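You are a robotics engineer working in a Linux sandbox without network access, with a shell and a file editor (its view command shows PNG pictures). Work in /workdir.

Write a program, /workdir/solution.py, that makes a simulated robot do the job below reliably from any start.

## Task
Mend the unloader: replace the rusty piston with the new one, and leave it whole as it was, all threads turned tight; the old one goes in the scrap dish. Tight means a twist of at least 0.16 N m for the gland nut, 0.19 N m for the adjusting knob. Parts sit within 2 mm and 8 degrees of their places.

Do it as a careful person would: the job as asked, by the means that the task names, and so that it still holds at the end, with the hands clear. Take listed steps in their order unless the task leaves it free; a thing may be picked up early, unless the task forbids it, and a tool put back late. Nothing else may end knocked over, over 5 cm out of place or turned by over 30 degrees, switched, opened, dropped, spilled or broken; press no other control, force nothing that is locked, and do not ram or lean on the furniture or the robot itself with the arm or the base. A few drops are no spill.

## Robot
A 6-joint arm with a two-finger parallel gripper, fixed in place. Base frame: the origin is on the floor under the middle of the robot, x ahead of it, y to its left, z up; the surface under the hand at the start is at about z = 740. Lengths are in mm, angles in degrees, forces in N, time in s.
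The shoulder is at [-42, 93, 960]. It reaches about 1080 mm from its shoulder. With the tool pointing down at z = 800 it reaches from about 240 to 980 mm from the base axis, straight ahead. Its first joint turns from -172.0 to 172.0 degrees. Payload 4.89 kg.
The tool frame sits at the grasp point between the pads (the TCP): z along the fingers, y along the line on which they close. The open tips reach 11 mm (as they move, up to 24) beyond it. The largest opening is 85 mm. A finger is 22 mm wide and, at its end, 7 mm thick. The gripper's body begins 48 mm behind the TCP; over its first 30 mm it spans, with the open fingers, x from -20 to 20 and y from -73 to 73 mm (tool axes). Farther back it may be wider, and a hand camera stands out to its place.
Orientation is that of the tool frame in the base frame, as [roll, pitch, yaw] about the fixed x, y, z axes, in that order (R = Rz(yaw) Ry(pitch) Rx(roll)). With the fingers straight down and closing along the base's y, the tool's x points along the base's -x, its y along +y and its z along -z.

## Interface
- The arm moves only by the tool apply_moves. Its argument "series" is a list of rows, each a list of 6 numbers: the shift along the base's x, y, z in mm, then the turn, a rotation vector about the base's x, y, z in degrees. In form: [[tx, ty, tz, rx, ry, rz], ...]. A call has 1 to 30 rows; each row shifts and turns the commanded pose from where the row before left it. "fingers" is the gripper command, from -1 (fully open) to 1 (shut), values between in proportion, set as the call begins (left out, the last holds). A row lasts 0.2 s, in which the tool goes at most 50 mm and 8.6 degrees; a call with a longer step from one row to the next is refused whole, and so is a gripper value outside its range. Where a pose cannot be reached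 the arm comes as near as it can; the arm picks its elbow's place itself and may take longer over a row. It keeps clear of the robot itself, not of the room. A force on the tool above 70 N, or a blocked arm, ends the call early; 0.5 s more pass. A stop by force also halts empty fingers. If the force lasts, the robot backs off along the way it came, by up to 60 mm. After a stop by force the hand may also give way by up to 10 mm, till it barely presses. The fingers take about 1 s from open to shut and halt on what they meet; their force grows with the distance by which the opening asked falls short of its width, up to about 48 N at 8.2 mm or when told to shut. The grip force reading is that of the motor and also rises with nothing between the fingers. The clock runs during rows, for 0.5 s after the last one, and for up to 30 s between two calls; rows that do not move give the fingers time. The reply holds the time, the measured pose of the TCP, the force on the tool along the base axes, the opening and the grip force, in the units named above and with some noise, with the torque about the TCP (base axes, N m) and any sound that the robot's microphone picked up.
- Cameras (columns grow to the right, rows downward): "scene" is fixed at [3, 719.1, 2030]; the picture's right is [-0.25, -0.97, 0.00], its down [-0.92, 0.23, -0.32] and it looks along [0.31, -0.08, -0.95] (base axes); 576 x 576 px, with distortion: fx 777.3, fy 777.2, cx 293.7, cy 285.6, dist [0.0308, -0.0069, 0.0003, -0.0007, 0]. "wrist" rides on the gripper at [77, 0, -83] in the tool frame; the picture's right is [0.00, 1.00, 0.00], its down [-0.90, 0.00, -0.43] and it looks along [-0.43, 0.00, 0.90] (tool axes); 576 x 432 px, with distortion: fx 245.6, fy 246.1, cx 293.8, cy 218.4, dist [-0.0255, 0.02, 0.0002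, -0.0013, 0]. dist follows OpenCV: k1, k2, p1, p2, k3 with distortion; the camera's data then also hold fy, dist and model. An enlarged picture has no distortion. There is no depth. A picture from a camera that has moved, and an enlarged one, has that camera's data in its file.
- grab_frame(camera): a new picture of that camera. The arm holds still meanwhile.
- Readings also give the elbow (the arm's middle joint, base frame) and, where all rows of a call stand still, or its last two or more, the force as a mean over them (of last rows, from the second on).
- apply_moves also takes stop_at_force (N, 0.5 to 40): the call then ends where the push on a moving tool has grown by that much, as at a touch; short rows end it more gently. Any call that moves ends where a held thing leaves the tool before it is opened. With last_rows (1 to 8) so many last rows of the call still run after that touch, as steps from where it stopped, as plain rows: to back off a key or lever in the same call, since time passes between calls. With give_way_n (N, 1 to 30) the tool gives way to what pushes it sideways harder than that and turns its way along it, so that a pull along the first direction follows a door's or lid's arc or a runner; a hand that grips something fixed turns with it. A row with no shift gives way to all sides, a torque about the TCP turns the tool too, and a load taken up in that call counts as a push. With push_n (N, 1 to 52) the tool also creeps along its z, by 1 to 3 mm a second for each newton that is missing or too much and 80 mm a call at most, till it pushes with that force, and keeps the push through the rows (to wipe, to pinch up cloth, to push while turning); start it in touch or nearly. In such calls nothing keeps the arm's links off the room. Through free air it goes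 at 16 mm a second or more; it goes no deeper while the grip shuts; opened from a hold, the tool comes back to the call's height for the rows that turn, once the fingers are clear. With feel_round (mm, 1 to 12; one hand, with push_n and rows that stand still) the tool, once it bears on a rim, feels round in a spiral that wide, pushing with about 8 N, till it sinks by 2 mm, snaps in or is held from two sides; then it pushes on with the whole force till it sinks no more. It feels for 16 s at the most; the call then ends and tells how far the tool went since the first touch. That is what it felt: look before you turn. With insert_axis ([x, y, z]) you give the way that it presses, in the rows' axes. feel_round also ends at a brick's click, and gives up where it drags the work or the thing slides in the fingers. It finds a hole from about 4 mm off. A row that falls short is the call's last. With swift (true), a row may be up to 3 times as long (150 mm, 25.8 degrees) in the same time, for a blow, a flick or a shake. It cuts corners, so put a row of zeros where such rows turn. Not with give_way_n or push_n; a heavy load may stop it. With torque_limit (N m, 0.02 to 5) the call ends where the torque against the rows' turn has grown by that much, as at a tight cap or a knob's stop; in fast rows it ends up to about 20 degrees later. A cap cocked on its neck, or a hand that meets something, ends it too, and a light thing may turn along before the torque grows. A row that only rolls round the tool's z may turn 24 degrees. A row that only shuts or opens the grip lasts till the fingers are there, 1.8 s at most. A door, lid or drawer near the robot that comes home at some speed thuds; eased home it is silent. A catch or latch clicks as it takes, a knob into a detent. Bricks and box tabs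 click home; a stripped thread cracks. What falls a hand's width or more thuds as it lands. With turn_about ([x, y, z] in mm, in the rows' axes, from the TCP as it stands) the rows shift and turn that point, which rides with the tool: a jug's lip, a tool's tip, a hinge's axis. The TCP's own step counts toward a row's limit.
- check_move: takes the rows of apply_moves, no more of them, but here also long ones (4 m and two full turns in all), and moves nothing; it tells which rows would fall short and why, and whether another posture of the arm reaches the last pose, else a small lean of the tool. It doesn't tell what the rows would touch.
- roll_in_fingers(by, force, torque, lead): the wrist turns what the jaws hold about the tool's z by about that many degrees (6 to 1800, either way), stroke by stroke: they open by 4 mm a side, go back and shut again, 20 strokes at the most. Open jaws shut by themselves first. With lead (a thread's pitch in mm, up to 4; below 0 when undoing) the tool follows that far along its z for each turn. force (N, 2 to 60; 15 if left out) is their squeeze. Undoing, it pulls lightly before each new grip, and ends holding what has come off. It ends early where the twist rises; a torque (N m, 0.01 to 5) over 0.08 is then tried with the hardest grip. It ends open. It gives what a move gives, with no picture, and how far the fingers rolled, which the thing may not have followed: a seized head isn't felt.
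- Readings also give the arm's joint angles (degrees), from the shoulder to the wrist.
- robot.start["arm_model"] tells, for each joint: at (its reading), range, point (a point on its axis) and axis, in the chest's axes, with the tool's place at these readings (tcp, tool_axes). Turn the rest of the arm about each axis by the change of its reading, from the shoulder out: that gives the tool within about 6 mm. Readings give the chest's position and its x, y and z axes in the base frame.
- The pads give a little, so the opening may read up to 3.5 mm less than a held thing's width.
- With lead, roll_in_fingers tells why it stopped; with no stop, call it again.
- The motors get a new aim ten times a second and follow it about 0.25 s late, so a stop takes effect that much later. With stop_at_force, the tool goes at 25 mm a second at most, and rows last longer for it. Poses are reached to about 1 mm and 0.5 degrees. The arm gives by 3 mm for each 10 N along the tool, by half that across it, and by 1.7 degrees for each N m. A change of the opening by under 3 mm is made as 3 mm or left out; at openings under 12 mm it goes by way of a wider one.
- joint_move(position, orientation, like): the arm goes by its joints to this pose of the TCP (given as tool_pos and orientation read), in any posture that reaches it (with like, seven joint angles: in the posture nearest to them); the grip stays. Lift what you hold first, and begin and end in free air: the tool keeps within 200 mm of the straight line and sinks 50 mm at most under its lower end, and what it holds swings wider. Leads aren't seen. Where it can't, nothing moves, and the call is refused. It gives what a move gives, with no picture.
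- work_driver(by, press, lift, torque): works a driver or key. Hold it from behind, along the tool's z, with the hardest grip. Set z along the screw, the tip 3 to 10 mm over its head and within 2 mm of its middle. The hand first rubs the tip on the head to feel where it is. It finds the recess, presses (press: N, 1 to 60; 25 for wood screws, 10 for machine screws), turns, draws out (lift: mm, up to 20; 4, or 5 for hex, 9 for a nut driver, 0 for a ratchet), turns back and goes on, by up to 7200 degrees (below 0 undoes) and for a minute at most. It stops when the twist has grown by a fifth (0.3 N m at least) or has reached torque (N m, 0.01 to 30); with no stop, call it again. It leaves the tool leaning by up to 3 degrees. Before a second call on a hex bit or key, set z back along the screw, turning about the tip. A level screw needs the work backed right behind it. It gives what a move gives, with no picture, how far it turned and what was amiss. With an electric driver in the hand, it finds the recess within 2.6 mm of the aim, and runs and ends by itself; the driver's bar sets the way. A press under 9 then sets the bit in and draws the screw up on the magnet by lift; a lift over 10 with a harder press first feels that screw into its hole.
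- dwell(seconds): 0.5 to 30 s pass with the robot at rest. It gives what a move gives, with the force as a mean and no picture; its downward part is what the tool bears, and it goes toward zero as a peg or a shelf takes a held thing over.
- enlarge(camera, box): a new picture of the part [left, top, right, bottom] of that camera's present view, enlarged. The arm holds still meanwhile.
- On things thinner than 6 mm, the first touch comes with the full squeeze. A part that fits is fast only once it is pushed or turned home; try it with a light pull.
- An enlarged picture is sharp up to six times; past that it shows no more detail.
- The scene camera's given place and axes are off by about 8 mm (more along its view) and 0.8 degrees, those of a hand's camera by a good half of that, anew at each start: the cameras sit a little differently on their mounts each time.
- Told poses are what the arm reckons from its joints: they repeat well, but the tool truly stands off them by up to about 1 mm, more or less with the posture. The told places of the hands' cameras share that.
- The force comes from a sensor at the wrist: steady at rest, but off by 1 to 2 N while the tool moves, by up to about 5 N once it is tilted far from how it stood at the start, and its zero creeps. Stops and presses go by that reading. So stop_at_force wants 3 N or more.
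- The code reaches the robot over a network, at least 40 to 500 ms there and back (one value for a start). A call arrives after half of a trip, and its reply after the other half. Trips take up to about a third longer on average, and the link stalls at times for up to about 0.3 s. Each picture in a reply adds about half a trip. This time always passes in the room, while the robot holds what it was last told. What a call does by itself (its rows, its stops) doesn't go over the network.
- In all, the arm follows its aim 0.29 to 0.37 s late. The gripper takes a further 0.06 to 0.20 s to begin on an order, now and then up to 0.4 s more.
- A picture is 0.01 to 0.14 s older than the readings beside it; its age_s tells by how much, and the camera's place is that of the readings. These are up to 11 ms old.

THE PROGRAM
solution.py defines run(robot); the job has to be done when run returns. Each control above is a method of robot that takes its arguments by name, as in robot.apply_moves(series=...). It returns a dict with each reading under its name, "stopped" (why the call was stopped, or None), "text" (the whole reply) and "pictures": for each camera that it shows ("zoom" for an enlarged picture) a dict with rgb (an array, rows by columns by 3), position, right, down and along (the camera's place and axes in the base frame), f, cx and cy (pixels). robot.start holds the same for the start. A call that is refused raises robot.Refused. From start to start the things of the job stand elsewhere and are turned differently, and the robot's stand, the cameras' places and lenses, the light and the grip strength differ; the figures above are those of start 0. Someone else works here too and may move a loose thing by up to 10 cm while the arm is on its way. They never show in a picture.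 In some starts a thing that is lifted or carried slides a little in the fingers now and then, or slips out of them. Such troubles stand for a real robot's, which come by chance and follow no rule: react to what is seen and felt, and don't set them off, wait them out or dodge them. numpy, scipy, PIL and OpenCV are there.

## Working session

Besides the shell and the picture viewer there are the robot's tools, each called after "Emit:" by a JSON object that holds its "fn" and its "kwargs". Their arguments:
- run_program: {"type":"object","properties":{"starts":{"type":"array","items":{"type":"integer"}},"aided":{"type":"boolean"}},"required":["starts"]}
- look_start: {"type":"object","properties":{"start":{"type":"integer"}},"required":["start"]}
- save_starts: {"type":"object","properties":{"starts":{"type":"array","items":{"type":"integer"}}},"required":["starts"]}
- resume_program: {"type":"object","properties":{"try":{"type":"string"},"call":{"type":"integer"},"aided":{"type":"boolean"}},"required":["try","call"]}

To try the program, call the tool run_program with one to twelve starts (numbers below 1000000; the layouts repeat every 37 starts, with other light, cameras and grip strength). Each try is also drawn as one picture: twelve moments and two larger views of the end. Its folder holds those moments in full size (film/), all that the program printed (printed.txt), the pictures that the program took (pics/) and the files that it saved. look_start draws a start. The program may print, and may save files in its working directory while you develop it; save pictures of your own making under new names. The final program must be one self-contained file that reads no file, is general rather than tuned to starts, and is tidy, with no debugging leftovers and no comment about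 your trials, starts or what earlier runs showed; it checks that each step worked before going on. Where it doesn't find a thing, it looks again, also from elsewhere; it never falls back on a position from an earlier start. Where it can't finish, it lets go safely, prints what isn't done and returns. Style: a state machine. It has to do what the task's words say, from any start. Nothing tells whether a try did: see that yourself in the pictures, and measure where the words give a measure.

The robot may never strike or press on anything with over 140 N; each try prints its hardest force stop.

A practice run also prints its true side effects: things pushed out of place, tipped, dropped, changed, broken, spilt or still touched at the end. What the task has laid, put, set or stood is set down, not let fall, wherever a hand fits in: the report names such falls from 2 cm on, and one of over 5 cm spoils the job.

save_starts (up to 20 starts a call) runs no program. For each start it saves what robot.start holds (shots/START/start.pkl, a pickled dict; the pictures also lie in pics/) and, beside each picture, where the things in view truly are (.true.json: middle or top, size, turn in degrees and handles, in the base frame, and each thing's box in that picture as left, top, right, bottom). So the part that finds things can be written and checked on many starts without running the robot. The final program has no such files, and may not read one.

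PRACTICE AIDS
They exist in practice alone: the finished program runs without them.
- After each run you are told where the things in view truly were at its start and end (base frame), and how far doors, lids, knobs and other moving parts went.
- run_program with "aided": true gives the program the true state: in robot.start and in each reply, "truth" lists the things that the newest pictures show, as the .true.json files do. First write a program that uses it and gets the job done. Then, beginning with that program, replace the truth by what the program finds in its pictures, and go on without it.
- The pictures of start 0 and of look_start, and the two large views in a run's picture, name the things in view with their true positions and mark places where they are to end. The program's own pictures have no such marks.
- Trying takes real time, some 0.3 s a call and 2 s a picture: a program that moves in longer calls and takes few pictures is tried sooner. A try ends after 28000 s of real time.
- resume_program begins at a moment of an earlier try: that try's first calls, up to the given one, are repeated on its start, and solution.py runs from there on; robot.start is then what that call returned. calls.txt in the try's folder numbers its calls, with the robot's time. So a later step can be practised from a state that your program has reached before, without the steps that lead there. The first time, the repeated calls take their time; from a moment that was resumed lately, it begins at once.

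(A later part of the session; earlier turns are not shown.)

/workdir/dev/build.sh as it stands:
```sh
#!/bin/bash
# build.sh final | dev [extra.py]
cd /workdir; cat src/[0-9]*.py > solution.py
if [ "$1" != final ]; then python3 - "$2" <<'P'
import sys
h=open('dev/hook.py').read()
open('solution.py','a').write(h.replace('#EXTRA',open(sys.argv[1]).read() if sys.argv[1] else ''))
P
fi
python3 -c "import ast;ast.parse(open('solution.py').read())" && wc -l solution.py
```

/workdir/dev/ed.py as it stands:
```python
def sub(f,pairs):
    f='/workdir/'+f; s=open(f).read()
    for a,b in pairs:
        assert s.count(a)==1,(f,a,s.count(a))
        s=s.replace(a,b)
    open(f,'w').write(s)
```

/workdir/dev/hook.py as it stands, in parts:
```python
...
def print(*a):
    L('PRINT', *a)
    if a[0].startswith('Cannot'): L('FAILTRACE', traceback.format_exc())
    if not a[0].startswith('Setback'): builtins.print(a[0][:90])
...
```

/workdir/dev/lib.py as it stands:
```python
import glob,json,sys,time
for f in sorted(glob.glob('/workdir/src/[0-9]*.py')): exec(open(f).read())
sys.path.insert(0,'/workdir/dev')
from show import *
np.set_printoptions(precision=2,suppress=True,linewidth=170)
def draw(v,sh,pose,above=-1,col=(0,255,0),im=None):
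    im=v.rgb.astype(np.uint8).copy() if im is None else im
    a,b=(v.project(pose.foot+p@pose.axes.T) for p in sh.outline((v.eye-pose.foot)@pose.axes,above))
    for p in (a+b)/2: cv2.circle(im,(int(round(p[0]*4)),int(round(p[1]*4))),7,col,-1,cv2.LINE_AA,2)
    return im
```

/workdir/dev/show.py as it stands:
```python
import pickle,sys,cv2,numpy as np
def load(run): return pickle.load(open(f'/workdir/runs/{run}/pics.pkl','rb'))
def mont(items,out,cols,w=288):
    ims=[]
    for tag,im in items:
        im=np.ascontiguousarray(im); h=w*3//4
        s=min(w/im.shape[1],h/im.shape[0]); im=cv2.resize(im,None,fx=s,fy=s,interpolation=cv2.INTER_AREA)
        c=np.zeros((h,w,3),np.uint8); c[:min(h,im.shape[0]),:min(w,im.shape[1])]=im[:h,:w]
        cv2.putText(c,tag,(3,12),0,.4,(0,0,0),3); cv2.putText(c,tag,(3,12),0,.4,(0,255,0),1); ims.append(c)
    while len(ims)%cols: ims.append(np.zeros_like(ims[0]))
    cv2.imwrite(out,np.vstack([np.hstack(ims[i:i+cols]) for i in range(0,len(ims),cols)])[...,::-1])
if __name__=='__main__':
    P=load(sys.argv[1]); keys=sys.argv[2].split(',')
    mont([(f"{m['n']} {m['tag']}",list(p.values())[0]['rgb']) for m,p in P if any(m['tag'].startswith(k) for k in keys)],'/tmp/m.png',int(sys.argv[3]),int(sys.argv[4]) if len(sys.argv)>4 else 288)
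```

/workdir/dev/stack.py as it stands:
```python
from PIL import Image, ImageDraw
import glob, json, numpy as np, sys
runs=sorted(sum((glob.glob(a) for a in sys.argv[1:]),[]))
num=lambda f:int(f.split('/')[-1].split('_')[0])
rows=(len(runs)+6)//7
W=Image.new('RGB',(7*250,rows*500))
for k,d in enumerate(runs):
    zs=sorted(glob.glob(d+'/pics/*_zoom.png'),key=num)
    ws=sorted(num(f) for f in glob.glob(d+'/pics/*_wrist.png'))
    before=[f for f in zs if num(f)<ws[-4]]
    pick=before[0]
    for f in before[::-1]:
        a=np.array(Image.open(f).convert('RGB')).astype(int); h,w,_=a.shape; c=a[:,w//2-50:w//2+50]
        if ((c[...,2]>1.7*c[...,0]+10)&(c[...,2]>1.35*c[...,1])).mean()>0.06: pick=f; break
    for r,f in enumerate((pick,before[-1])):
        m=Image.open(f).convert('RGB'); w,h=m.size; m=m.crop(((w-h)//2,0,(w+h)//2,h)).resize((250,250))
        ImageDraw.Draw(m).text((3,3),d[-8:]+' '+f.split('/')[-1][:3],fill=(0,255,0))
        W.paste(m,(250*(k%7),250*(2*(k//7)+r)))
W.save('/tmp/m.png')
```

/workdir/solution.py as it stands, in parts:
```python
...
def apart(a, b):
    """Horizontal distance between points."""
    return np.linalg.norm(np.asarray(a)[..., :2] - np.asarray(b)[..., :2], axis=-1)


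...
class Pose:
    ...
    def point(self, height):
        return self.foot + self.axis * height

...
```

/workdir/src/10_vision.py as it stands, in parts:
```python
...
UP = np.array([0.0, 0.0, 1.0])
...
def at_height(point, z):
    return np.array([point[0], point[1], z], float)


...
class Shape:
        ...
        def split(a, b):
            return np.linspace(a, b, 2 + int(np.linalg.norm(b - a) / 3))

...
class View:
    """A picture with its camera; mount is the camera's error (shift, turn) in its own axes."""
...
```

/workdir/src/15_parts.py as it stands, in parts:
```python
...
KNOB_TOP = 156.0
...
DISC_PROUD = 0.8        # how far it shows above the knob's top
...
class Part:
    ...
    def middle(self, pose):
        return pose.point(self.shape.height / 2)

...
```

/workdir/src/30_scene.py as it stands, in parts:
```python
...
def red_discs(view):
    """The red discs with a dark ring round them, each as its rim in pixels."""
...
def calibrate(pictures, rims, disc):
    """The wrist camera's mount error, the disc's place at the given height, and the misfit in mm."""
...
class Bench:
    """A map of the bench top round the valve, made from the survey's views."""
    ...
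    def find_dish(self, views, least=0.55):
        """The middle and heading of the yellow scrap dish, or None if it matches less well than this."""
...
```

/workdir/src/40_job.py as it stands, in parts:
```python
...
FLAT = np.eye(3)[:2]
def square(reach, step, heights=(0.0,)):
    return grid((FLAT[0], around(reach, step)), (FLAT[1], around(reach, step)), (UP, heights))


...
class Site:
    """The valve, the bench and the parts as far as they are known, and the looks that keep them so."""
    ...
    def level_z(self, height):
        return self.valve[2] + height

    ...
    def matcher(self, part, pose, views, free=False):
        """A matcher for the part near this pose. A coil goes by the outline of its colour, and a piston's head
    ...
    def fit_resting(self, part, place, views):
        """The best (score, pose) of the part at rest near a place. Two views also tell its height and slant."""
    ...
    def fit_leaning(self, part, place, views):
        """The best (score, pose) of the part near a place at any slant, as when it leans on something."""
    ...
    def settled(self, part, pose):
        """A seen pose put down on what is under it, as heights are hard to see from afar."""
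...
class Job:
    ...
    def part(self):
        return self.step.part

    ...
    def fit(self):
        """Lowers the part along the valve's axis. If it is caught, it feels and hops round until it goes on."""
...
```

View /tmp/m.png

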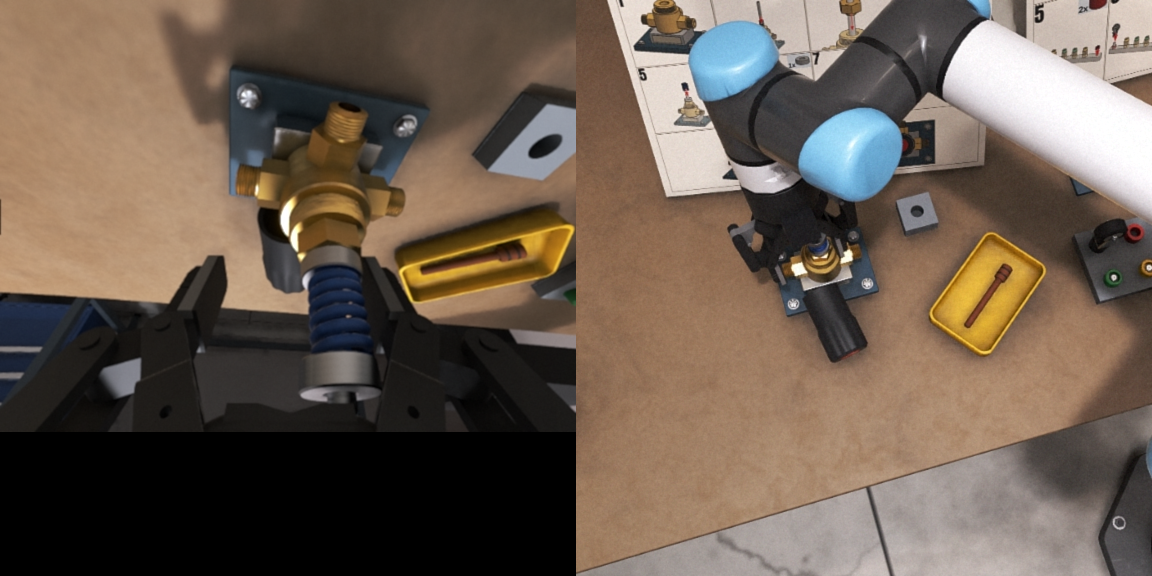

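```bash
cd /workdir && sed -n 120,312p src/40_job.py; python3 - <<'E'
import json,numpy as np
for k in (541,631,633,635,642,653,664):
    j=json.load(open(f'/workdir/runs/043_start227/pics/{k}_zoom.json')); print(k,np.round(j['position']),np.round(j['along'],2))
E
```

```text
        return ((tint > part.colour.least) & (tint < part.colour.most)).astype(np.uint8)

    def is_part(self, part, fit, views, strict=1.0):
        """Whether a fitted (score, pose) is good enough, has the part's colour and is no other known part."""
        score, pose = fit
        twins = [other.middle(other.pose) for other in self.placed(part)
                 if other.shape == part.shape and other.colour == part.colour]
        if score < strict * part.match or any(np.linalg.norm(twin - part.middle(pose)) < 7 for twin in twins):
            return False
        inside = np.concatenate([self.coloured(part, view)[view.cover(part.hull(pose)[-1:]) > 0] for view in views])
        return inside.sum() > part.colour.share * len(inside)

    def matcher(self, part, pose, views, free=False):
        """A matcher for the part near this pose. A coil goes by the outline of its colour, and a piston's head
        is left out where the valve or the holder hides it."""
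        if part.shape.coil:
            discs = [cv2.getStructuringElement(cv2.MORPH_ELLIPSE, (int(5 * view.scale(pose.foot)) | 1,) * 2)
                     for view in views]
            views = [view.painted(cv2.morphologyEx(self.coloured(part, view), cv2.MORPH_CLOSE, disc))
                     for view, disc in zip(views, discs)]
        sunk = self.in_holder(part, pose) or (self.on_valve(pose) and part in (self.rusty, self.new))
        return Matcher(views, part.shape, 28.0 if sunk and not free else -1.0)

    def confirm(self, part, pose, reach=8.0):
        """Looks for the part close to this pose, or resting there in another way. Returns its pose, or None.
        One view does not tell the ends of a nut on its side apart, so that keeps the direction it had."""
        views = [self.arm.zoom(part.middle(pose), part.shape.size + reach + 2)]
        matcher = self.matcher(part, pose, views)
        if self.on_valve(pose):
            fit = matcher.fit([pose], square(1.8, 0.6), FLAT, [])
        else:
            fit = matcher.fit([pose], square(reach, 0.7), FLAT, [UP] * pose.lying)
            if part.found or pose.lying or fit[0] < 1.2 * part.match:
                other = self.fit_resting(part, part.middle(pose), views)
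                fit = other if other[0] > fit[0] + 0.03 else fit
        if not self.is_part(part, fit, views):
            return None
        reversed_nut = part.shape.hexagon >= 0 and pose.lying and fit[1].axis @ pose.axis < -0.7
        return fit[1].turned(UP * 180, part.grip) if reversed_nut else fit[1]

    def height_on_valve(self, part, lowest, highest):
        """Looks for the part on the valve's axis with its foot between these heights. Returns its pose, or None."""
        arm, pose, views = self.arm, Pose.upright(self.on_axis(lowest)), []
        for yaw in sorted(arm.home(self.valve) + np.array([-60, 60]), key=lambda yaw: abs(yaw - arm.yaw)):
            arm.travel(self.on_axis(CROSSING), yaw, 0.0, self.level_z(CROSSING))
            views.append(arm.zoom(part.middle(pose) + UP * (highest - lowest) / 2,
                                  part.shape.size + (highest - lowest) / 3 + 8))
        shifts = square(1.8, 0.6, np.arange(0, highest - lowest + 0.1, 0.7))
        fit = self.matcher(part, pose, views).fit([pose], shifts, np.eye(3), [])
        return fit[1] if self.is_part(part, fit, views) and self.on_valve(fit[1]) else None

    def close_views(self, part, place):
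        """Enlarged views of a place on the bench from three sides, or none if the arm cannot get near."""
        arm, views = self.arm, []
        home = arm.home(place)
        for inward in (0, 50, 100, 150, 200):
            point = at_height(place, self.level_z(SAFE)) + level(home) * inward
            if arm.overreach(point, attitude(home)) < 0 and arm.can_reach(point, home, 0.0, point[2]):
                arm.fingers(85)
                for swing in sorted((-95, 0, 95), reverse=arm.yaw > home):
                    arm.travel(point, home + swing, 0.0, point[2])
                    views.append(arm.zoom(place + UP * part.shape.size / 2, 1.3 * part.shape.size + 26))
                break
        return views

    def floors(self, part, pose):
        """The heights of what the part may rest on at this pose."""
        if self.in_holder(part, pose):
            return [HOLDER_FLOOR]
        if self.in_dish(part.middle(pose)):
            return [DISH_FLOOR]
        return [0.0, PLATE_TOP] if apart(part.middle(pose), self.valve) < 70 else [0.0]

    def resting_poses(self, part, place):
        """The ways the part can stand or lie on the bench with its middle at this place, in groups."""
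        shape = part.shape
        standing = Pose.upright(at_height(place, self.valve[2]))
        groups = [[standing]]
        if not part.reversible and shape.radius > 10:
            groups.append([standing.turned([180, 0, 0], shape.height / 2)])
        angles = np.arange(0, 180 if part.reversible else 360, 360 / round(1.1 * shape.size + 12))
        lying = [standing.turned(level(angle) * part.lying_lean, shape.height / 2) for angle in angles]
        return groups + [[pose.shifted(UP * (self.valve[2] - part.span(pose)[0])) for pose in lying]]

    def weighed(self, part, fit):
        """A fitted (score, pose), with less of a score if the pose sinks into the bench."""
        score, pose = fit
        return score * float(np.interp(self.valve[2] - part.span(pose)[0], (5, 7), (1, 0.5))), pose

    def fit_resting(self, part, place, views):
        """The best (score, pose) of the part at rest near a place. Two views also tell its height and slant."""
        blur, stereo = 0.9 + part.shape.size / 45, len(views) > 1
        fits = []
        for poses in self.resting_poses(part, place):
            matcher, lying = self.matcher(part, poses[0], views), len(poses) > 1
            heights = (-4.0, 0.0, 4.0, 8.0) if stereo else self.floors(part, poses[0])
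            spun = [spun for pose in poses for spun in matcher.spins(pose, 20)]
            coarse = matcher.scan(spun, square(14 + 0.5 * part.shape.size, 1.3 * blur, heights), blur)[:4]
            if stereo:
                freedom = square(2.4, 0.8, around(2, 1)), np.eye(3), np.eye(3)[:3 * lying]
            else:
                freedom = square(2.4, 0.8), FLAT, [UP] * lying
            fits.append(self.weighed(part, matcher.fit(coarse, *freedom, blur=0.8, keep=2)))
        return max(fits, key=lambda fit: fit[0])

    def fit_leaning(self, part, place, views):
        """The best (score, pose) of the part near a place at any slant, as when it leans on something."""
        shape = part.shape
        centred = Pose.upright(at_height(place, self.valve[2] - shape.height / 2))
        matcher, step = self.matcher(part, centred, views, free=True), 900 / (shape.size + 25)
        poses = [centred.turned(level(angle) * lean, shape.height / 2)
                 for lean in np.arange(step / 2, 95 if part.reversible else 180, step)
                 for angle in np.arange(0, 360, step / math.sin(math.radians(lean)))]
        top = BODY_TOP + 25 if apart(place, self.valve) < 60 else shape.size + 22
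        coarse = matcher.scan(poses, square(21, 3, np.arange(5.0, top, 3.5)), 2.0)[:8]
        return self.weighed(part, matcher.fit(coarse, square(3, 1, around(3, 1)), np.eye(3), np.eye(3), blur=1.0))

    def settled(self, part, pose):
        """A seen pose put down on what is under it, as heights are hard to see from afar."""
        seen = pose
        if abs(pose.lean - part.lying_lean) < 7:
            pose = pose.turned(level(heading(pose.axis) + 90) * (part.lying_lean - pose.lean), part.shape.height / 2)
        elif 10 < pose.lean < 170:
            return pose.shifted(UP * max(0.0, self.valve[2] - part.span(pose)[0]))
        drop = min((self.level_z(floor) - part.span(pose)[0] for floor in self.floors(part, pose)), key=abs)
        return pose.shifted(UP * drop) if drop > -13 else seen

    def sightings(self, part, places, thorough=True):
        """Takes a close look at these places in turn and yields the (score, pose) of what looks like the part.
        A long part that seems to stand or lie flat may be propped up instead, which is checked."""
        looks = []
        for place in places:
            views = self.close_views(part, place)
            if not views:
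                continue
            looks.append((place, views))
            score, pose = self.fit_resting(part, place, views)
            if self.is_part(part, (score, pose), views):
                if part.shape.size > 30:
                    other = self.fit_leaning(part, part.middle(pose), views)
                    score, pose = other if other[0] > score + 0.02 else (score, pose)
                yield score, self.settled(part, pose)
        for place, views in looks[:3] + looks[3:][-2:] if thorough else []:
            score, pose = self.fit_leaning(part, place, views)
            if self.is_part(part, (score, pose), views, strict=1.3):
                yield score, self.settled(part, pose)

    def search(self, part):
        """Sightings of a lost part: along its trail, on the valve, and then wherever the bench has changed."""
        yield from self.sightings(part, [place for place in part.trail if apart(place, self.valve) > 25], False)
        pose = self.height_on_valve(part, part.seat - 3, min(part.rim, part.seat + 25) + 2)
        if pose is not None:
            yield 1.0, pose
        views = self.survey_views()
        self.dish = self.bench.find_dish(views) or self.dish
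        known = self.at_survey + [hull for other in self.placed(part) for hull in other.hull(other.pose)]
        places = self.bench.changes(views, known, part.shape.size / 2 + 2, self.dish[0])
        yield from self.sightings(part, places + [self.holder] * (self.holder is not None) + [self.valve])

    def locate(self, part, places=None):
        """The part's pose at one of these places, or anywhere: from the first plain sighting, else from the best."""
        best, pose = 0.0, None
        for score, seen in self.search(part) if places is None else self.sightings(part, places):
            score *= 0.7 ** sum(np.linalg.norm(part.middle(seen) - ghost) < 12 for ghost in part.ghosts)
            if score > best:
                best, pose = score, seen
            if score >= part.plain:
                break
        return pose

    def held_pose(self, part, believed, pivot):
        """The pose of the part in the fingers, which hold it at the height pivot. A slide shows exactly;
        any other change only if it is plain, which it never is in a coil's rough outline."""
        view = self.arm.zoom(part.middle(believed) - UP * 6, part.shape.size + 14)
        matcher = self.matcher(part, believed, [view], free=True)
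        ahead, across, along = self.arm.axes.T
        slid = matcher.fit([believed], grid((UP, np.arange(-part.bite - 20, 6, 0.5))), [UP, across], [])
        if not part.shape.coil:
            turned = [believed.turned(across * angle, pivot) for angle in around(30, 5)]
            shifts = grid((ahead, around(9, 1)), (along, np.arange(-5, 22, 1.0)))
            score, moved = matcher.fit(turned, shifts, [ahead, across, along], [across])
            far = max(np.linalg.norm(moved.point(end) - believed.point(end)) for end in (0, part.shape.height)) > 4.5
            if far and score > max(slid[0] + 0.13, part.match):
                return moved.shifted(across * ((believed.foot - moved.foot) @ across))
        drop = slid[1].foot[2] - believed.foot[2]
        return believed.shifted(UP * drop) if abs(drop) > 2 and slid[0] > 0.7 * part.match else believed


# ---------------------------------------------------------------------------------- the job

def best_first(options):
    """Sorts (merit, ...) options and drops their merits."""
    return [option[1:] for option in sorted(options, key=lambda option: -option[0])]
541 [ 612. -349.  851.] [ 0.15 -0.86 -0.49]
631 [ 582. -614. 1125.] [ 0.27  0.33 -0.9 ]
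633 [ 575. -502. 1124.] [ 0.31 -0.3  -0.9 ]
635 [ 689. -505. 1125.] [-0.33 -0.28 -0.9 ]
642 [ 627. -435.  936.] [ 0.09 -0.48 -0.87]
653 [ 588. -522. 1124.] [ 0.24  0.36 -0.9 ]
664 [ 626. -438.  944.] [ 0.09 -0.48 -0.87]
```

```bash
cd /workdir && cat > /tmp/k227.py <<'E'
exec(open('/workdir/dev/lib.py').read())
from PIL import Image
def pic(k,kind='zoom'):
    f=f'/workdir/runs/043_start227/pics/{k:03d}_{kind}'
    j=json.load(open(f+'.json')); j['rgb']=np.array(Image.open(f+'.png').convert('RGB')); return j
num=lambda f:int(f.split('/')[-1].split('_')[0])
zs=sorted(map(num,glob.glob('/workdir/runs/043_start227/pics/*_zoom.png'))); ws=sorted(map(num,glob.glob('/workdir/runs/043_start227/pics/*_wrist.png')))
cal=[k for k in zs if k<40][1:]
P=[pic(k) for k in cal]; R=[sorted(red_discs(View(p)),key=np.ptp)[-1] for p in P]
mount,disc,mis=calibrate(P,R,np.array([630,-555,740+KNOB_TOP+DISC_PROUD])); print(disc,mis)
class A: pass
arm=A(); s=Site(arm); s.valve=at_height(disc,740.)
sv=[View(pic(k,'wrist'),mount) for k in ws if k>35][:4]
s.bench=Bench(s.valve,sv,np.array([-42.,93,960])); s.dish=s.bench.find_dish(sv); s.holder=np.array([495,-595,744.])
knob=s.stack[0]
def sh(n,f): print(n,'%.3f'%f[0],'foot',f[1].foot,'axis',f[1].axis,'mid',knob.middle(f[1]))
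for trio,place,hov in (((531,534,536),(635,-480),541),((631,633,635),s.valve[:2],642),((653,655,657),(640,-500),664)):
    V=[View(pic(k),mount) for k in trio]; place=np.array([*place,740.])
    f=s.fit_resting(knob,place,V); sh('rest',f); g=s.fit_leaning(knob,knob.middle(f[1]),V); sh('lean',g)
    pose=s.settled(knob,(g if g[0]>f[0]+.02 else f)[1]); v=[View(pic(hov),mount)]
    m=s.matcher(knob,pose,v); sh('  near',m.fit([pose],square(8,0.7),FLAT,[UP]*pose.lying)); sh('  other',s.fit_resting(knob,knob.middle(pose),v))
E
time python3 /tmp/k227.py
```

```text
[ 630.47 -555.45  896.8 ] 0.16816479566489653
rest 0.203 foot [ 643.53 -520.22  770.83] axis [-0.2   0.98  0.01] mid [ 634.84 -478.11  771.15]
lean 0.275 foot [ 643.31 -521.89  773.12] axis [-0.18  0.98 -0.09] mid [ 635.62 -479.75  769.31]
  near 0.156 foot [ 646.6  -524.    763.54] axis [-0.22  0.97  0.02] mid [ 636.94 -482.12  764.6 ]
  other 0.156 foot [ 646.44 -524.02  763.54] axis [-0.22  0.97  0.02] mid [ 636.91 -482.1   764.6 ]
rest 0.181 foot [ 633.33 -470.79  771.09] axis [ 0.18 -0.98  0.01] mid [ 641.17 -513.07  771.69]
lean 0.168 foot [ 651.89 -568.98  774.59] axis [-0.21  0.98 -0.01] mid [ 642.96 -526.92  774.04]
  near 0.211 foot [ 633.14 -472.41  771.55] axis [ 0.19 -0.98  0.02] mid [ 641.44 -514.59  772.62]
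  other 0.224 foot [ 642.43 -522.34  771.54] axis [-0.17  0.98  0.02] mid [ 634.99 -480.    772.6 ]
rest 0.238 foot [ 644.09 -522.31  768.74] axis [-0.2   0.98  0.03] mid [ 635.59 -480.18  770.23]
lean 0.312 foot [ 643.39 -522.05  774.27] axis [-0.18  0.98 -0.12] mid [ 635.67 -480.06  769.19]
  near 0.305 foot [ 642.9  -523.07  774.27] axis [-0.18  0.98 -0.12] mid [ 634.97 -481.11  769.19]
  other 0.177 foot [ 633.36 -477.39  763.55] axis [ 0.21 -0.98  0.02] mid [ 642.59 -519.37  764.62]
real	2m57.022s
user	2m39.477s
sys	0m25.310s
```

```bash
cd /workdir && python3 - <<'E'
exec(open('dev/ed.py').read())
sub('src/40_job.py',[
('''        """A fitted (score, pose), with less of a score if the pose sinks into the bench."""
        score, pose = fit
''','''        """A fitted (score, pose), with less of a score if the pose sinks into the bench or the valve's solid foot."""
        score, pose = fit
        core = np.linspace(pose.foot, pose.point(part.shape.height), 9)
        if np.any((apart(core, self.valve) < 16) & (core[:, 2] < self.level_z(45))):
            score /= 2
''')])
E
time python3 /tmp/k227.py; bash dev/build.sh final; awk 'length>120' solution.py; diff dev/final_042.py solution.py
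```

```text
[ 630.47 -555.45  896.8 ] 0.16816479566489653
rest 0.203 foot [ 643.53 -520.22  770.83] axis [-0.2   0.98  0.01] mid [ 634.84 -478.11  771.15]
lean 0.275 foot [ 643.31 -521.89  773.12] axis [-0.18  0.98 -0.09] mid [ 635.62 -479.75  769.31]
  near 0.156 foot [ 646.6  -524.    763.54] axis [-0.22  0.97  0.02] mid [ 636.94 -482.12  764.6 ]
  other 0.156 foot [ 646.44 -524.02  763.54] axis [-0.22  0.97  0.02] mid [ 636.91 -482.1   764.6 ]
rest 0.181 foot [ 633.33 -470.79  771.09] axis [ 0.18 -0.98  0.01] mid [ 641.17 -513.07  771.69]
lean 0.168 foot [ 651.89 -568.98  774.59] axis [-0.21  0.98 -0.01] mid [ 642.96 -526.92  774.04]
  near 0.211 foot [ 633.14 -472.41  771.55] axis [ 0.19 -0.98  0.02] mid [ 641.44 -514.59  772.62]
  other 0.224 foot [ 642.43 -522.34  771.54] axis [-0.17  0.98  0.02] mid [ 634.99 -480.    772.6 ]
rest 0.238 foot [ 644.09 -522.31  768.74] axis [-0.2   0.98  0.03] mid [ 635.59 -480.18  770.23]
lean 0.312 foot [ 643.39 -522.05  774.27] axis [-0.18  0.98 -0.12] mid [ 635.67 -480.06  769.19]
  near 0.305 foot [ 642.9  -523.07  774.27] axis [-0.18  0.98 -0.12] mid [ 634.97 -481.11  769.19]
  other 0.177 foot [ 633.36 -477.39  763.55] axis [ 0.21 -0.98  0.02] mid [ 642.59 -519.37  764.62]
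1747 solution.py
1002c1002
<         """A fitted (score, pose), with less of a score if the pose sinks into the bench."""
---
>         """A fitted (score, pose), with less of a score if the pose sinks into the bench or the valve's solid foot."""
1003a1004,1006
>         core = np.linspace(pose.foot, pose.point(part.shape.height), 9)
>         if np.any((apart(core, self.valve) < 16) & (core[:, 2] < self.level_z(45))):
>             score /= 2
real	2m57.977s
user	2m37.868s
sys	0m25.379s
```

```bash
cd /workdir && sed -i 's/(apart(core, self.valve) < 16)/(apart(core, self.valve) < 24)/' src/40_job.py && python3 /tmp/k227.py; bash dev/build.sh final; cp solution.py dev/final_047.py; diff dev/final_042.py solution.py
```

```text
[ 630.47 -555.45  896.8 ] 0.16816479566489653
rest 0.203 foot [ 643.53 -520.22  770.83] axis [-0.2   0.98  0.01] mid [ 634.84 -478.11  771.15]
lean 0.275 foot [ 643.31 -521.89  773.12] axis [-0.18  0.98 -0.09] mid [ 635.62 -479.75  769.31]
  near 0.156 foot [ 646.6  -524.    763.54] axis [-0.22  0.97  0.02] mid [ 636.94 -482.12  764.6 ]
  other 0.156 foot [ 646.44 -524.02  763.54] axis [-0.22  0.97  0.02] mid [ 636.91 -482.1   764.6 ]
rest 0.090 foot [ 633.33 -470.79  771.09] axis [ 0.18 -0.98  0.01] mid [ 641.17 -513.07  771.69]
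lean 0.084 foot [ 651.89 -568.98  774.59] axis [-0.21  0.98 -0.01] mid [ 642.96 -526.92  774.04]
  near 0.211 foot [ 633.14 -472.41  771.55] axis [ 0.19 -0.98  0.02] mid [ 641.44 -514.59  772.62]
  other 0.224 foot [ 642.43 -522.34  771.54] axis [-0.17  0.98  0.02] mid [ 634.99 -480.    772.6 ]
rest 0.238 foot [ 644.09 -522.31  768.74] axis [-0.2   0.98  0.03] mid [ 635.59 -480.18  770.23]
lean 0.312 foot [ 643.39 -522.05  774.27] axis [-0.18  0.98 -0.12] mid [ 635.67 -480.06  769.19]
  near 0.305 foot [ 642.9  -523.07  774.27] axis [-0.18  0.98 -0.12] mid [ 634.97 -481.11  769.19]
  other 0.088 foot [ 633.36 -477.39  763.55] axis [ 0.21 -0.98  0.02] mid [ 642.59 -519.37  764.62]
1747 solution.py
1002c1002
<         """A fitted (score, pose), with less of a score if the pose sinks into the bench."""
---
>         """A fitted (score, pose), with less of a score if the pose sinks into the bench or the valve's solid foot."""
1003a1004,1006
>         core = np.linspace(pose.foot, pose.point(part.shape.height), 9)
>         if np.any((apart(core, self.valve) < 24) & (core[:, 2] < self.level_z(45))):
>             score /= 2
```

Emit:
{"fn": "run_program", "kwargs": {"starts": [246,247,248,249,250,251,252,253,254,255,256,257]}}

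```text
start 246: the program ran to its end; ended at 1174 s after 553 calls; force stops 0; side effects: none; picture: runs/047_start246/film.png
truly, at the start (base frame, mm): new piston middle [545.0, -645.0, 790.0], turned 180.0 degrees; adjusting knob middle [680.0, -605.0, 853.0], turned 180.0 degrees; scrap top [549.0, -530.0, 744.0], turned -82.0 degrees; swivel castor middle [336.0, -539.0, 790.0], turned -180.0 degrees; quick coupler middle [247.0, -539.0, 775.0], turned -180.0 degrees; yellow nozzle middle [293.0, -491.0, 757.0], turned -180.0 degrees; jet strainer middle [247.0, -491.0, 756.0], turned 180.0 degrees; quick coupler middle [201.0, -539.0, 775.0], turned 180.0 degrees; jet strainer middle [201.0, -491.0, 756.0], turned 180.0 degrees; green nozzle middle [339.0, -491.0, 757.0], turned -180.0 degrees; height spacer middle [293.0, -539.0, 764.0], turned -180.0 degrees; spray bar middle [145.0, -672.0, 777.0], turned -180.0 degrees
truly, at the end (base frame, mm): adjusting knob middle [680.0, -605.0, 853.0], turned -45.0 degrees; rusty piston middle [546.0, -530.0, 750.0], turned 13.0 degrees; scrap top [549.0, -530.0, 744.0], turned -82.0 degrees; swivel castor middle [336.0, -539.0, 790.0], turned -180.0 degrees; green nozzle middle [339.0, -491.0, 757.0], turned -180.0 degrees; scrap dish middle [549.0, -530.0, 752.0], turned -82.0 degrees; yellow nozzle middle [293.0, -491.0, 757.0], turned -180.0 degrees; height spacer middle [293.0, -539.0, 764.0], turned -180.0 degrees; quick coupler middle [247.0, -539.0, 775.0], turned -180.0 degrees; jet strainer middle [247.0, -491.0, 756.0], turned 180.0 degrees; quick coupler middle [201.0, -539.0, 775.0], turned 180.0 degrees; jet strainer middle [201.0, -491.0, 756.0], turned 180.0 degrees
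truly, parts that move: service kit box right front ear turns from 90 (shut) to 0 (open) degrees: -0 at the start, -0 to -0 on the way, -0 at the end; service kit box right side turns from 90 (shut) to 0 (open) degrees: 0 at the start, 0 to 0 on the way, 0 at the end; service kit box right back ear turns from 90 (shut) to 0 (open) degrees: 0 at the start, 0 to 0 on the way, 0 at the end
Setback in PICK: the lower washer is not where it was.
The unloader is mended.

start 247: the program ran to its end; ended at 1250 s after 552 calls; force stops 0; side effects: none; picture: runs/047_start247/film.png
truly, at the start (base frame, mm): new piston middle [595.0, -595.0, 790.0], turned 180.0 degrees; adjusting knob middle [730.0, -555.0, 853.0], turned 180.0 degrees; scrap top [586.0, -438.0, 744.0], turned -104.0 degrees; scrap dish middle [586.0, -438.0, 752.0], turned -104.0 degrees
truly, at the end (base frame, mm): adjusting knob middle [730.0, -555.0, 853.0], turned -45.0 degrees; rusty piston middle [585.0, -440.0, 750.0], turned 168.0 degrees; scrap top [586.0, -438.0, 744.0], turned -104.0 degrees; swivel castor middle [386.0, -489.0, 790.0], turned -180.0 degrees; scrap dish middle [586.0, -438.0, 752.0], turned -104.0 degrees; green nozzle middle [389.0, -441.0, 757.0], turned -180.0 degrees; yellow nozzle middle [343.0, -441.0, 757.0], turned -180.0 degrees; height spacer middle [343.0, -489.0, 764.0], turned -180.0 degrees; quick coupler middle [297.0, -489.0, 775.0], turned -180.0 degrees; jet strainer middle [297.0, -441.0, 756.0], turned 180.0 degrees; quick coupler middle [251.0, -489.0, 775.0], turned 180.0 degrees; jet strainer middle [251.0, -441.0, 756.0], turned 180.0 degrees
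truly, parts that move: service kit box right front ear turns from 90 (shut) to 0 (open) degrees: -0 at the start, -0 to -0 on the way, -0 at the end; service kit box right side turns from 90 (shut) to 0 (open) degrees: 0 at the start, 0 to 0 on the way, 0 at the end; service kit box right back ear turns from 90 (shut) to 0 (open) degrees: 0 at the start, 0 to 0 on the way, 0 at the end
Setback in PICK: the valve spring is not where it was.
The unloader is mended.

start 248: the program ran to its end; ended at 1300 s after 546 calls; force stops 0; side effects: none; picture: runs/047_start248/film.png
truly, at the start (base frame, mm): new piston middle [545.0, -545.0, 790.0], turned 180.0 degrees; adjusting knob middle [680.0, -505.0, 853.0], turned 180.0 degrees; scrap top [564.0, -380.0, 744.0], turned 170.0 degrees; swivel castor middle [336.0, -439.0, 790.0], turned -180.0 degrees; green nozzle middle [339.0, -391.0, 757.0], turned -180.0 degrees; scrap dish middle [564.0, -380.0, 752.0], turned 170.0 degrees; yellow nozzle middle [293.0, -391.0, 757.0], turned -180.0 degrees; height spacer middle [293.0, -439.0, 764.0], turned -180.0 degrees; quick coupler middle [247.0, -439.0, 775.0], turned -180.0 degrees
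truly, at the end (base frame, mm): adjusting knob middle [680.0, -505.0, 853.0], turned 76.0 degrees; rusty piston middle [565.0, -381.0, 750.0], turned -96.0 degrees; scrap top [564.0, -380.0, 744.0], turned 170.0 degrees; scrap dish middle [564.0, -380.0, 752.0], turned 170.0 degrees; swivel castor middle [336.0, -439.0, 790.0], turned -180.0 degrees; green nozzle middle [339.0, -391.0, 757.0], turned -180.0 degrees; yellow nozzle middle [293.0, -391.0, 757.0], turned -180.0 degrees; height spacer middle [293.0, -439.0, 764.0], turned -180.0 degrees; quick coupler middle [247.0, -439.0, 775.0], turned -180.0 degrees; jet strainer middle [247.0, -391.0, 756.0], turned 180.0 degrees
truly, parts that move: service kit box right front ear turns from 90 (shut) to 0 (open) degrees: -0 at the start, -0 to -0 on the way, -0 at the end; service kit box right side turns from 90 (shut) to 0 (open) degrees: 0 at the start, 0 to 0 on the way, 0 at the end; service kit box right back ear turns from 90 (shut) to 0 (open) degrees: 0 at the start, 0 to 0 on the way, 0 at the end; service kit box right lid wing turns from 90 (shut) to 0 (open) degrees: 0 at the start, 0 to 0 on the way, 0 at the end
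Setback in PARK: it slipped out of the fingers.
Setback in LIFT: it slipped out of the fingers.
The unloader is mended.

start 249: the program ran to its end; ended at 1172 s after 508 calls; force stops 0; side effects: none; picture: runs/047_start249/film.png
truly, at the start (base frame, mm): new piston middle [495.0, 595.0, 790.0], turned -90.0 degrees; adjusting knob middle [455.0, 730.0, 853.0], turned -90.0 degrees; scrap top [317.0, 550.0, 744.0], turned -100.0 degrees
truly, at the end (base frame, mm): adjusting knob middle [455.0, 730.0, 853.0], turned 166.0 degrees; rusty piston middle [319.0, 549.0, 750.0], turned -5.0 degrees; scrap top [317.0, 550.0, 744.0], turned -100.0 degrees; scrap dish middle [317.0, 550.0, 752.0], turned -100.0 degrees; swivel castor middle [389.0, 386.0, 790.0], turned -90.0 degrees; green nozzle middle [341.0, 389.0, 757.0], turned -90.0 degrees; yellow nozzle middle [341.0, 343.0, 757.0], turned -90.0 degrees; height spacer middle [389.0, 343.0, 764.0], turned -90.0 degrees; quick coupler middle [389.0, 297.0, 775.0], turned -90.0 degrees; jet strainer middle [341.0, 297.0, 756.0], turned -90.0 degrees; jet strainer middle [341.0, 251.0, 756.0], turned -90.0 degrees; valve leaflet middle [680.0, 643.0, 873.0], turned -81.0 degrees
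truly, parts that move: service kit box right front ear turns from 90 (shut) to 0 (open) degrees: -0 at the start, -0 to -0 on the way, -0 at the end; service kit box right side turns from 90 (shut) to 0 (open) degrees: 0 at the start, 0 to 0 on the way, 0 at the end; service kit box right back ear turns from 90 (shut) to 0 (open) degrees: 0 at the start, 0 to 0 on the way, 0 at the end
The unloader is mended.

start 250: the program ran to its end; ended at 1088 s after 507 calls; force stops 0; side effects: none; picture: runs/047_start250/film.png
truly, at the start (base frame, mm): new piston middle [495.0, 495.0, 790.0], turned -90.0 degrees; adjusting knob middle [455.0, 630.0, 853.0], turned -90.0 degrees; scrap top [365.0, 423.0, 744.0], turned -80.0 degrees; scrap dish middle [365.0, 423.0, 752.0], turned -80.0 degrees; swivel castor middle [389.0, 286.0, 790.0], turned -90.0 degrees; green nozzle middle [341.0, 289.0, 757.0], turned -90.0 degrees; yellow nozzle middle [341.0, 243.0, 757.0], turned -90.0 degrees; height spacer middle [389.0, 243.0, 764.0], turned -90.0 degrees
truly, at the end (base frame, mm): adjusting knob middle [455.0, 630.0, 853.0], turned 164.0 degrees; rusty piston middle [364.0, 424.0, 750.0], turned 12.0 degrees; scrap top [365.0, 423.0, 744.0], turned -80.0 degrees; swivel castor middle [389.0, 286.0, 790.0], turned -90.0 degrees; scrap dish middle [365.0, 423.0, 752.0], turned -80.0 degrees; green nozzle middle [341.0, 289.0, 757.0], turned -90.0 degrees; height spacer middle [389.0, 243.0, 764.0], turned -90.0 degrees; yellow nozzle middle [341.0, 243.0, 757.0], turned -90.0 degrees; quick coupler middle [389.0, 197.0, 775.0], turned -90.0 degrees; jet strainer middle [341.0, 197.0, 756.0], turned -90.0 degrees; quick coupler middle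 [389.0, 151.0, 775.0], turned -90.0 degrees; jet strainer middle [341.0, 151.0, 756.0], turned -90.0 degrees
truly, parts that move: service kit box right front ear turns from 90 (shut) to 0 (open) degrees: -0 at the start, -0 to -0 on the way, -0 at the end; service kit box right side turns from 90 (shut) to 0 (open) degrees: 0 at the start, 0 to 0 on the way, 0 at the end; service kit box right back ear turns from 90 (shut) to 0 (open) degrees: 0 at the start, 0 to 0 on the way, 0 at the end; service kit box right lid wing turns from 90 (shut) to 0 (open) degrees: 0 at the start, 0 to 0 on the way, 0 at the end
The unloader is mended.

start 251: the program ran to its end; ended at 1284 s after 503 calls; force stops 0; side effects: none; picture: runs/047_start251/film.png
truly, at the start (base frame, mm): new piston middle [545.0, -595.0, 790.0], turned 180.0 degrees; adjusting knob middle [680.0, -555.0, 853.0], turned 180.0 degrees; scrap top [599.0, -425.0, 744.0], turned -179.0 degrees; spray bar middle [145.0, -622.0, 777.0], turned -180.0 degrees; quick coupler middle [201.0, -489.0, 775.0], turned 180.0 degrees; quick coupler middle [247.0, -489.0, 775.0], turned -180.0 degrees; jet strainer middle [201.0, -441.0, 756.0], turned 180.0 degrees; broom leaflet middle [145.0, -804.0, 873.0], turned 180.0 degrees; jet strainer middle [247.0, -441.0, 756.0], turned 180.0 degrees; height spacer middle [293.0, -489.0, 764.0], turned -180.0 degrees; swivel castor middle [336.0, -489.0, 790.0], turned -180.0 degrees; yellow nozzle middle [293.0, -441.0, 757.0], turned -180.0 degrees; green nozzle middle [339.0, -441.0, 757.0], turned -180.0 degrees
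truly, at the end (base frame, mm): adjusting knob middle [680.0, -555.0, 853.0], turned 75.0 degrees; rusty piston middle [600.0, -423.0, 750.0], turned -81.0 degrees; scrap top [598.0, -425.0, 744.0], turned -179.0 degrees; scrap dish middle [598.0, -425.0, 752.0], turned -179.0 degrees; swivel castor middle [336.0, -489.0, 790.0], turned -180.0 degrees; green nozzle middle [339.0, -441.0, 757.0], turned -180.0 degrees; yellow nozzle middle [293.0, -441.0, 757.0], turned -180.0 degrees; height spacer middle [293.0, -489.0, 764.0], turned -180.0 degrees; quick coupler middle [247.0, -489.0, 775.0], turned -180.0 degrees; jet strainer middle [247.0, -441.0, 756.0], turned 180.0 degrees; quick coupler middle [201.0, -489.0, 775.0], turned 180.0 degrees
truly, parts that move: service kit box right front ear turns from 90 (shut) to 0 (open) degrees: -0 at the start, -0 to -0 on the way, -0 at the end; service kit box right side turns from 90 (shut) to 0 (open) degrees: 0 at the start, 0 to 0 on the way, 0 at the end; service kit box right back ear turns from 90 (shut) to 0 (open) degrees: 0 at the start, 0 to 0 on the way, 0 at the end
The unloader is mended.

start 252: the program ran to its end; ended at 1148 s after 534 calls; force stops 0; side effects: none; picture: runs/047_start252/film.png
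truly, at the start (base frame, mm): new piston middle [545.0, 595.0, 790.0], turned -90.0 degrees; adjusting knob middle [505.0, 730.0, 853.0], turned -90.0 degrees; scrap top [326.0, 587.0, 744.0], turned -101.0 degrees; scrap dish middle [326.0, 587.0, 752.0], turned -101.0 degrees; swivel castor middle [439.0, 386.0, 790.0], turned -90.0 degrees; green nozzle middle [391.0, 389.0, 757.0], turned -90.0 degrees; yellow nozzle middle [391.0, 343.0, 757.0], turned -90.0 degrees; height spacer middle [439.0, 343.0, 764.0], turned -90.0 degrees; jet strainer middle [391.0, 297.0, 756.0], turned -90.0 degrees; quick coupler middle [439.0, 297.0, 775.0], turned -90.0 degrees; jet strainer middle [391.0, 251.0, 756.0], turned -90.0 degrees; quick coupler middle [439.0, 251.0, 775.0], turned -90.0 degrees
truly, at the end (base frame, mm): adjusting knob middle [505.0, 730.0, 853.0], turned 46.0 degrees; rusty piston middle [328.0, 588.0, 750.0], turned -9.0 degrees; scrap top [326.0, 587.0, 744.0], turned -101.0 degrees; scrap dish middle [326.0, 587.0, 752.0], turned -101.0 degrees; swivel castor middle [439.0, 386.0, 790.0], turned -90.0 degrees; green nozzle middle [391.0, 389.0, 757.0], turned -90.0 degrees; yellow nozzle middle [391.0, 343.0, 757.0], turned -90.0 degrees; height spacer middle [439.0, 343.0, 764.0], turned -90.0 degrees; quick coupler middle [439.0, 297.0, 775.0], turned -90.0 degrees
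truly, parts that move: service kit box right front ear turns from 90 (shut) to 0 (open) degrees: -0 at the start, -0 to -0 on the way, -0 at the end; service kit box right side turns from 90 (shut) to 0 (open) degrees: 0 at the start, 0 to 0 on the way, 0 at the end; service kit box right back ear turns from 90 (shut) to 0 (open) degrees: 0 at the start, 0 to 0 on the way, 0 at the end
Setback in LIFT: it slipped out of the fingers.
The unloader is mended.

start 253: the program ran to its end; ended at 1152 s after 526 calls; force stops 0; side effects: none; picture: runs/047_start253/film.png
truly, at the start (base frame, mm): new piston middle [495.0, -595.0, 790.0], turned 180.0 degrees; adjusting knob middle [630.0, -555.0, 853.0], turned 180.0 degrees; scrap top [493.0, -389.0, 744.0], turned -145.0 degrees; scrap dish middle [493.0, -389.0, 752.0], turned -145.0 degrees
truly, at the end (base frame, mm): adjusting knob middle [630.0, -555.0, 853.0], turned -55.0 degrees; rusty piston middle [491.0, -391.0, 750.0], turned 129.0 degrees; scrap top [493.0, -389.0, 744.0], turned -145.0 degrees; scrap dish middle [493.0, -389.0, 752.0], turned -145.0 degrees; swivel castor middle [286.0, -489.0, 790.0], turned -180.0 degrees; green nozzle middle [289.0, -441.0, 757.0], turned -180.0 degrees; yellow nozzle middle [243.0, -441.0, 757.0], turned -180.0 degrees; height spacer middle [243.0, -489.0, 764.0], turned -180.0 degrees; quick coupler middle [197.0, -489.0, 775.0], turned -180.0 degrees; jet strainer middle [197.0, -441.0, 756.0], turned 180.0 degrees
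truly, parts that move: service kit box right front ear turns from 90 (shut) to 0 (open) degrees: -0 at the start, -0 to -0 on the way, -0 at the end; service kit box right side turns from 90 (shut) to 0 (open) degrees: 0 at the start, 0 to 0 on the way, 0 at the end; service kit box right back ear turns from 90 (shut) to 0 (open) degrees: 0 at the start, 0 to 0 on the way, 0 at the end; service kit box wall top turns from 90 (shut) to 0 (open) degrees: -0 at the start, -0 to -0 on the way, -0 at the end; service kit box front wall turns from 90 (shut) to 0 (open) degrees: -0 at the start, -0 to -0 on the way, -0 at the end; service kit box inner wall turns from 90 (shut) to 0 (open) degrees: 0 at the start, 0 to 0 on the way, 0 at the end; service kit box right lid wing turns from 90 (shut) to 0 (open) degrees: 0 at the start, 0 to 0 on the way, 0 at the end
The unloader is mended.

start 254: the program ran to its end; ended at 1247 s after 502 calls; force stops 0; side effects: none; picture: runs/047_start254/film.png
truly, at the start (base frame, mm): new piston middle [495.0, 645.0, 790.0], turned -90.0 degrees; adjusting knob middle [455.0, 780.0, 853.0], turned -90.0 degrees; scrap top [312.0, 671.0, 744.0], turned -57.0 degrees; scrap dish middle [312.0, 671.0, 752.0], turned -57.0 degrees
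truly, at the end (base frame, mm): adjusting knob middle [455.0, 780.0, 853.0], turned 163.0 degrees; rusty piston middle [313.0, 669.0, 750.0], turned 37.0 degrees; scrap top [312.0, 671.0, 744.0], turned -57.0 degrees; swivel castor middle [389.0, 436.0, 790.0], turned -90.0 degrees; green nozzle middle [341.0, 439.0, 757.0], turned -90.0 degrees; scrap dish middle [312.0, 671.0, 752.0], turned -57.0 degrees; yellow nozzle middle [341.0, 393.0, 757.0], turned -90.0 degrees; height spacer middle [389.0, 393.0, 764.0], turned -90.0 degrees; quick coupler middle [389.0, 347.0, 775.0], turned -90.0 degrees; jet strainer middle [341.0, 347.0, 756.0], turned -90.0 degrees; quick coupler middle [389.0, 301.0, 775.0], turned -90.0 degrees
truly, parts that move: service kit box right front ear turns from 90 (shut) to 0 (open) degrees: -0 at the start, -0 to -0 on the way, -0 at the end; service kit box right side turns from 90 (shut) to 0 (open) degrees: 0 at the start, 0 to 0 on the way, 0 at the end
The unloader is mended.

start 255: the program ran to its end; ended at 1210 s after 515 calls; force stops 0; side effects: none; picture: runs/047_start255/film.png
truly, at the start (base frame, mm): new piston middle [495.0, 545.0, 790.0], turned -90.0 degrees; adjusting knob middle [455.0, 680.0, 853.0], turned -90.0 degrees; scrap top [406.0, 523.0, 744.0], turned -104.0 degrees; quick coupler middle [389.0, 201.0, 775.0], turned -90.0 degrees; spray bar middle [522.0, 145.0, 777.0], turned -90.0 degrees; quick coupler middle [389.0, 247.0, 775.0], turned -90.0 degrees; jet strainer middle [341.0, 201.0, 756.0], turned -90.0 degrees; swivel castor middle [389.0, 336.0, 790.0], turned -90.0 degrees; broom leaflet middle [704.0, 145.0, 873.0], turned -90.0 degrees; height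 spacer middle [389.0, 293.0, 764.0], turned -90.0 degrees; jet strainer middle [341.0, 247.0, 756.0], turned -90.0 degrees; yellow nozzle middle [341.0, 293.0, 757.0], turned -90.0 degrees; green nozzle middle [341.0, 339.0, 757.0], turned -90.0 degrees
truly, at the end (base frame, mm): adjusting knob middle [455.0, 680.0, 853.0], turned 161.0 degrees; rusty piston middle [406.0, 523.0, 750.0], turned -11.0 degrees; scrap top [406.0, 523.0, 744.0], turned -104.0 degrees; swivel castor middle [389.0, 336.0, 790.0], turned -90.0 degrees; scrap dish middle [406.0, 523.0, 752.0], turned -104.0 degrees; green nozzle middle [341.0, 339.0, 757.0], turned -90.0 degrees; height spacer middle [389.0, 293.0, 764.0], turned -90.0 degrees; yellow nozzle middle [341.0, 293.0, 757.0], turned -90.0 degrees; quick coupler middle [389.0, 247.0, 775.0], turned -90.0 degrees; valve leaflet middle [675.0, 611.0, 873.0], turned -84.0 degrees; jet strainer middle [341.0, 247.0, 756.0], turned -90.0 degrees; quick coupler middle [389.0, 201.0, 775.0], turned -90.0 degrees; jet strainer middle [341.0, 201.0, 756.0], turned -90.0 degrees
truly, parts that move: service kit box right front ear turns from 90 (shut) to 0 (open) degrees: -0 at the start, -0 to -0 on the way, -0 at the end; service kit box right back ear turns from 90 (shut) to 0 (open) degrees: 0 at the start, 0 to 0 on the way, 0 at the end; service kit box right lid wing turns from 90 (shut) to 0 (open) degrees: 0 at the start, 0 to 0 on the way, 0 at the end
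The unloader is mended.

start 256: the program ran to its end; ended at 1197 s after 570 calls; force stops 0; side effects: none; picture: runs/047_start256/film.png
truly, at the start (base frame, mm): new piston middle [595.0, -595.0, 790.0], turned 180.0 degrees; adjusting knob middle [730.0, -555.0, 853.0], turned 180.0 degrees; scrap top [633.0, -416.0, 744.0], turned -166.0 degrees
truly, at the end (base frame, mm): adjusting knob middle [730.0, -555.0, 853.0], turned 74.0 degrees; rusty piston middle [632.0, -417.0, 750.0], turned -72.0 degrees; scrap top [633.0, -416.0, 744.0], turned -166.0 degrees; scrap dish middle [633.0, -416.0, 752.0], turned -166.0 degrees; swivel castor middle [386.0, -489.0, 790.0], turned -180.0 degrees; green nozzle middle [389.0, -441.0, 757.0], turned -180.0 degrees; yellow nozzle middle [343.0, -441.0, 757.0], turned -180.0 degrees; height spacer middle [343.0, -489.0, 764.0], turned -180.0 degrees; quick coupler middle [297.0, -489.0, 775.0], turned -180.0 degrees; jet strainer middle [297.0, -441.0, 756.0], turned 180.0 degrees; quick coupler middle [251.0, -489.0, 775.0], turned 180.0 degrees; jet strainer middle [251.0, -441.0, 756.0], turned 180.0 degrees
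truly, parts that move: service kit box right front ear turns from 90 (shut) to 0 (open) degrees: -0 at the start, -0 to -0 on the way, -0 at the end; service kit box right side turns from 90 (shut) to 0 (open) degrees: 0 at the start, 0 to 0 on the way, 0 at the end; service kit box right back ear turns from 90 (shut) to 0 (open) degrees: 0 at the start, 0 to 0 on the way, 0 at the end
Setback in LIFT: it slipped out of the fingers.
Setback in PICK: the lower washer is not where it was.
The unloader is mended.

start 257: the program ran to its end; ended at 1141 s after 505 calls; force stops 0; side effects: none; picture: runs/047_start257/film.png
truly, at the start (base frame, mm): new piston middle [495.0, 495.0, 790.0], turned -90.0 degrees; adjusting knob middle [455.0, 630.0, 853.0], turned -90.0 degrees; scrap top [325.0, 535.0, 744.0], turned -12.0 degrees; swivel castor middle [389.0, 286.0, 790.0], turned -90.0 degrees; quick coupler middle [389.0, 197.0, 775.0], turned -90.0 degrees; height spacer middle [389.0, 243.0, 764.0], turned -90.0 degrees; quick coupler middle [389.0, 151.0, 775.0], turned -90.0 degrees; yellow nozzle middle [341.0, 243.0, 757.0], turned -90.0 degrees; green nozzle middle [341.0, 289.0, 757.0], turned -90.0 degrees; jet strainer middle [341.0, 197.0, 756.0], turned -90.0 degrees; jet strainer middle [341.0, 151.0, 756.0], turned -90.0 degrees; spray bar middle [522.0, 95.0, 777.0], turned -90.0 degrees; broom leaflet middle [704.0, 95.0, 873.0], turned -90.0 degrees
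truly, at the end (base frame, mm): adjusting knob middle [455.0, 630.0, 853.0], turned 167.0 degrees; rusty piston middle [326.0, 537.0, 750.0], turned -98.0 degrees; scrap top [325.0, 535.0, 744.0], turned -12.0 degrees; scrap dish middle [325.0, 535.0, 752.0], turned -12.0 degrees; swivel castor middle [389.0, 286.0, 790.0], turned -90.0 degrees; green nozzle middle [341.0, 289.0, 757.0], turned -90.0 degrees; yellow nozzle middle [341.0, 243.0, 757.0], turned -90.0 degrees; height spacer middle [389.0, 243.0, 764.0], turned -90.0 degrees; valve leaflet middle [667.0, 662.0, 873.0], turned -90.0 degrees
truly, parts that move: service kit box right front ear turns from 90 (shut) to 0 (open) degrees: -0 at the start, -0 to -0 on the way, -0 at the end; service kit box right side turns from 90 (shut) to 0 (open) degrees: 0 at the start, 0 to 0 on the way, 0 at the end; service kit box right back ear turns from 90 (shut) to 0 (open) degrees: 0 at the start, 0 to 0 on the way, 0 at the end; service kit box wall top turns from 90 (shut) to 0 (open) degrees: -0 at the start, -0 to -0 on the way, -0 at the end; service kit box front wall turns from 90 (shut) to 0 (open) degrees: -0 at the start, -0 to -0 on the way, -0 at the end; service kit box inner wall turns from 90 (shut) to 0 (open) degrees: 0 at the start, 0 to 0 on the way, 0 at the end; service kit box right lid wing turns from 90 (shut) to 0 (open) degrees: 0 at the start, 0 to 0 on the way, 0 at the end
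The unloader is mended.
```

```bash
cd /workdir && python3 dev/stack.py 'runs/047_start*'; cmp solution.py runs/047_start257/solution.py && echo same
```

```text
same
```

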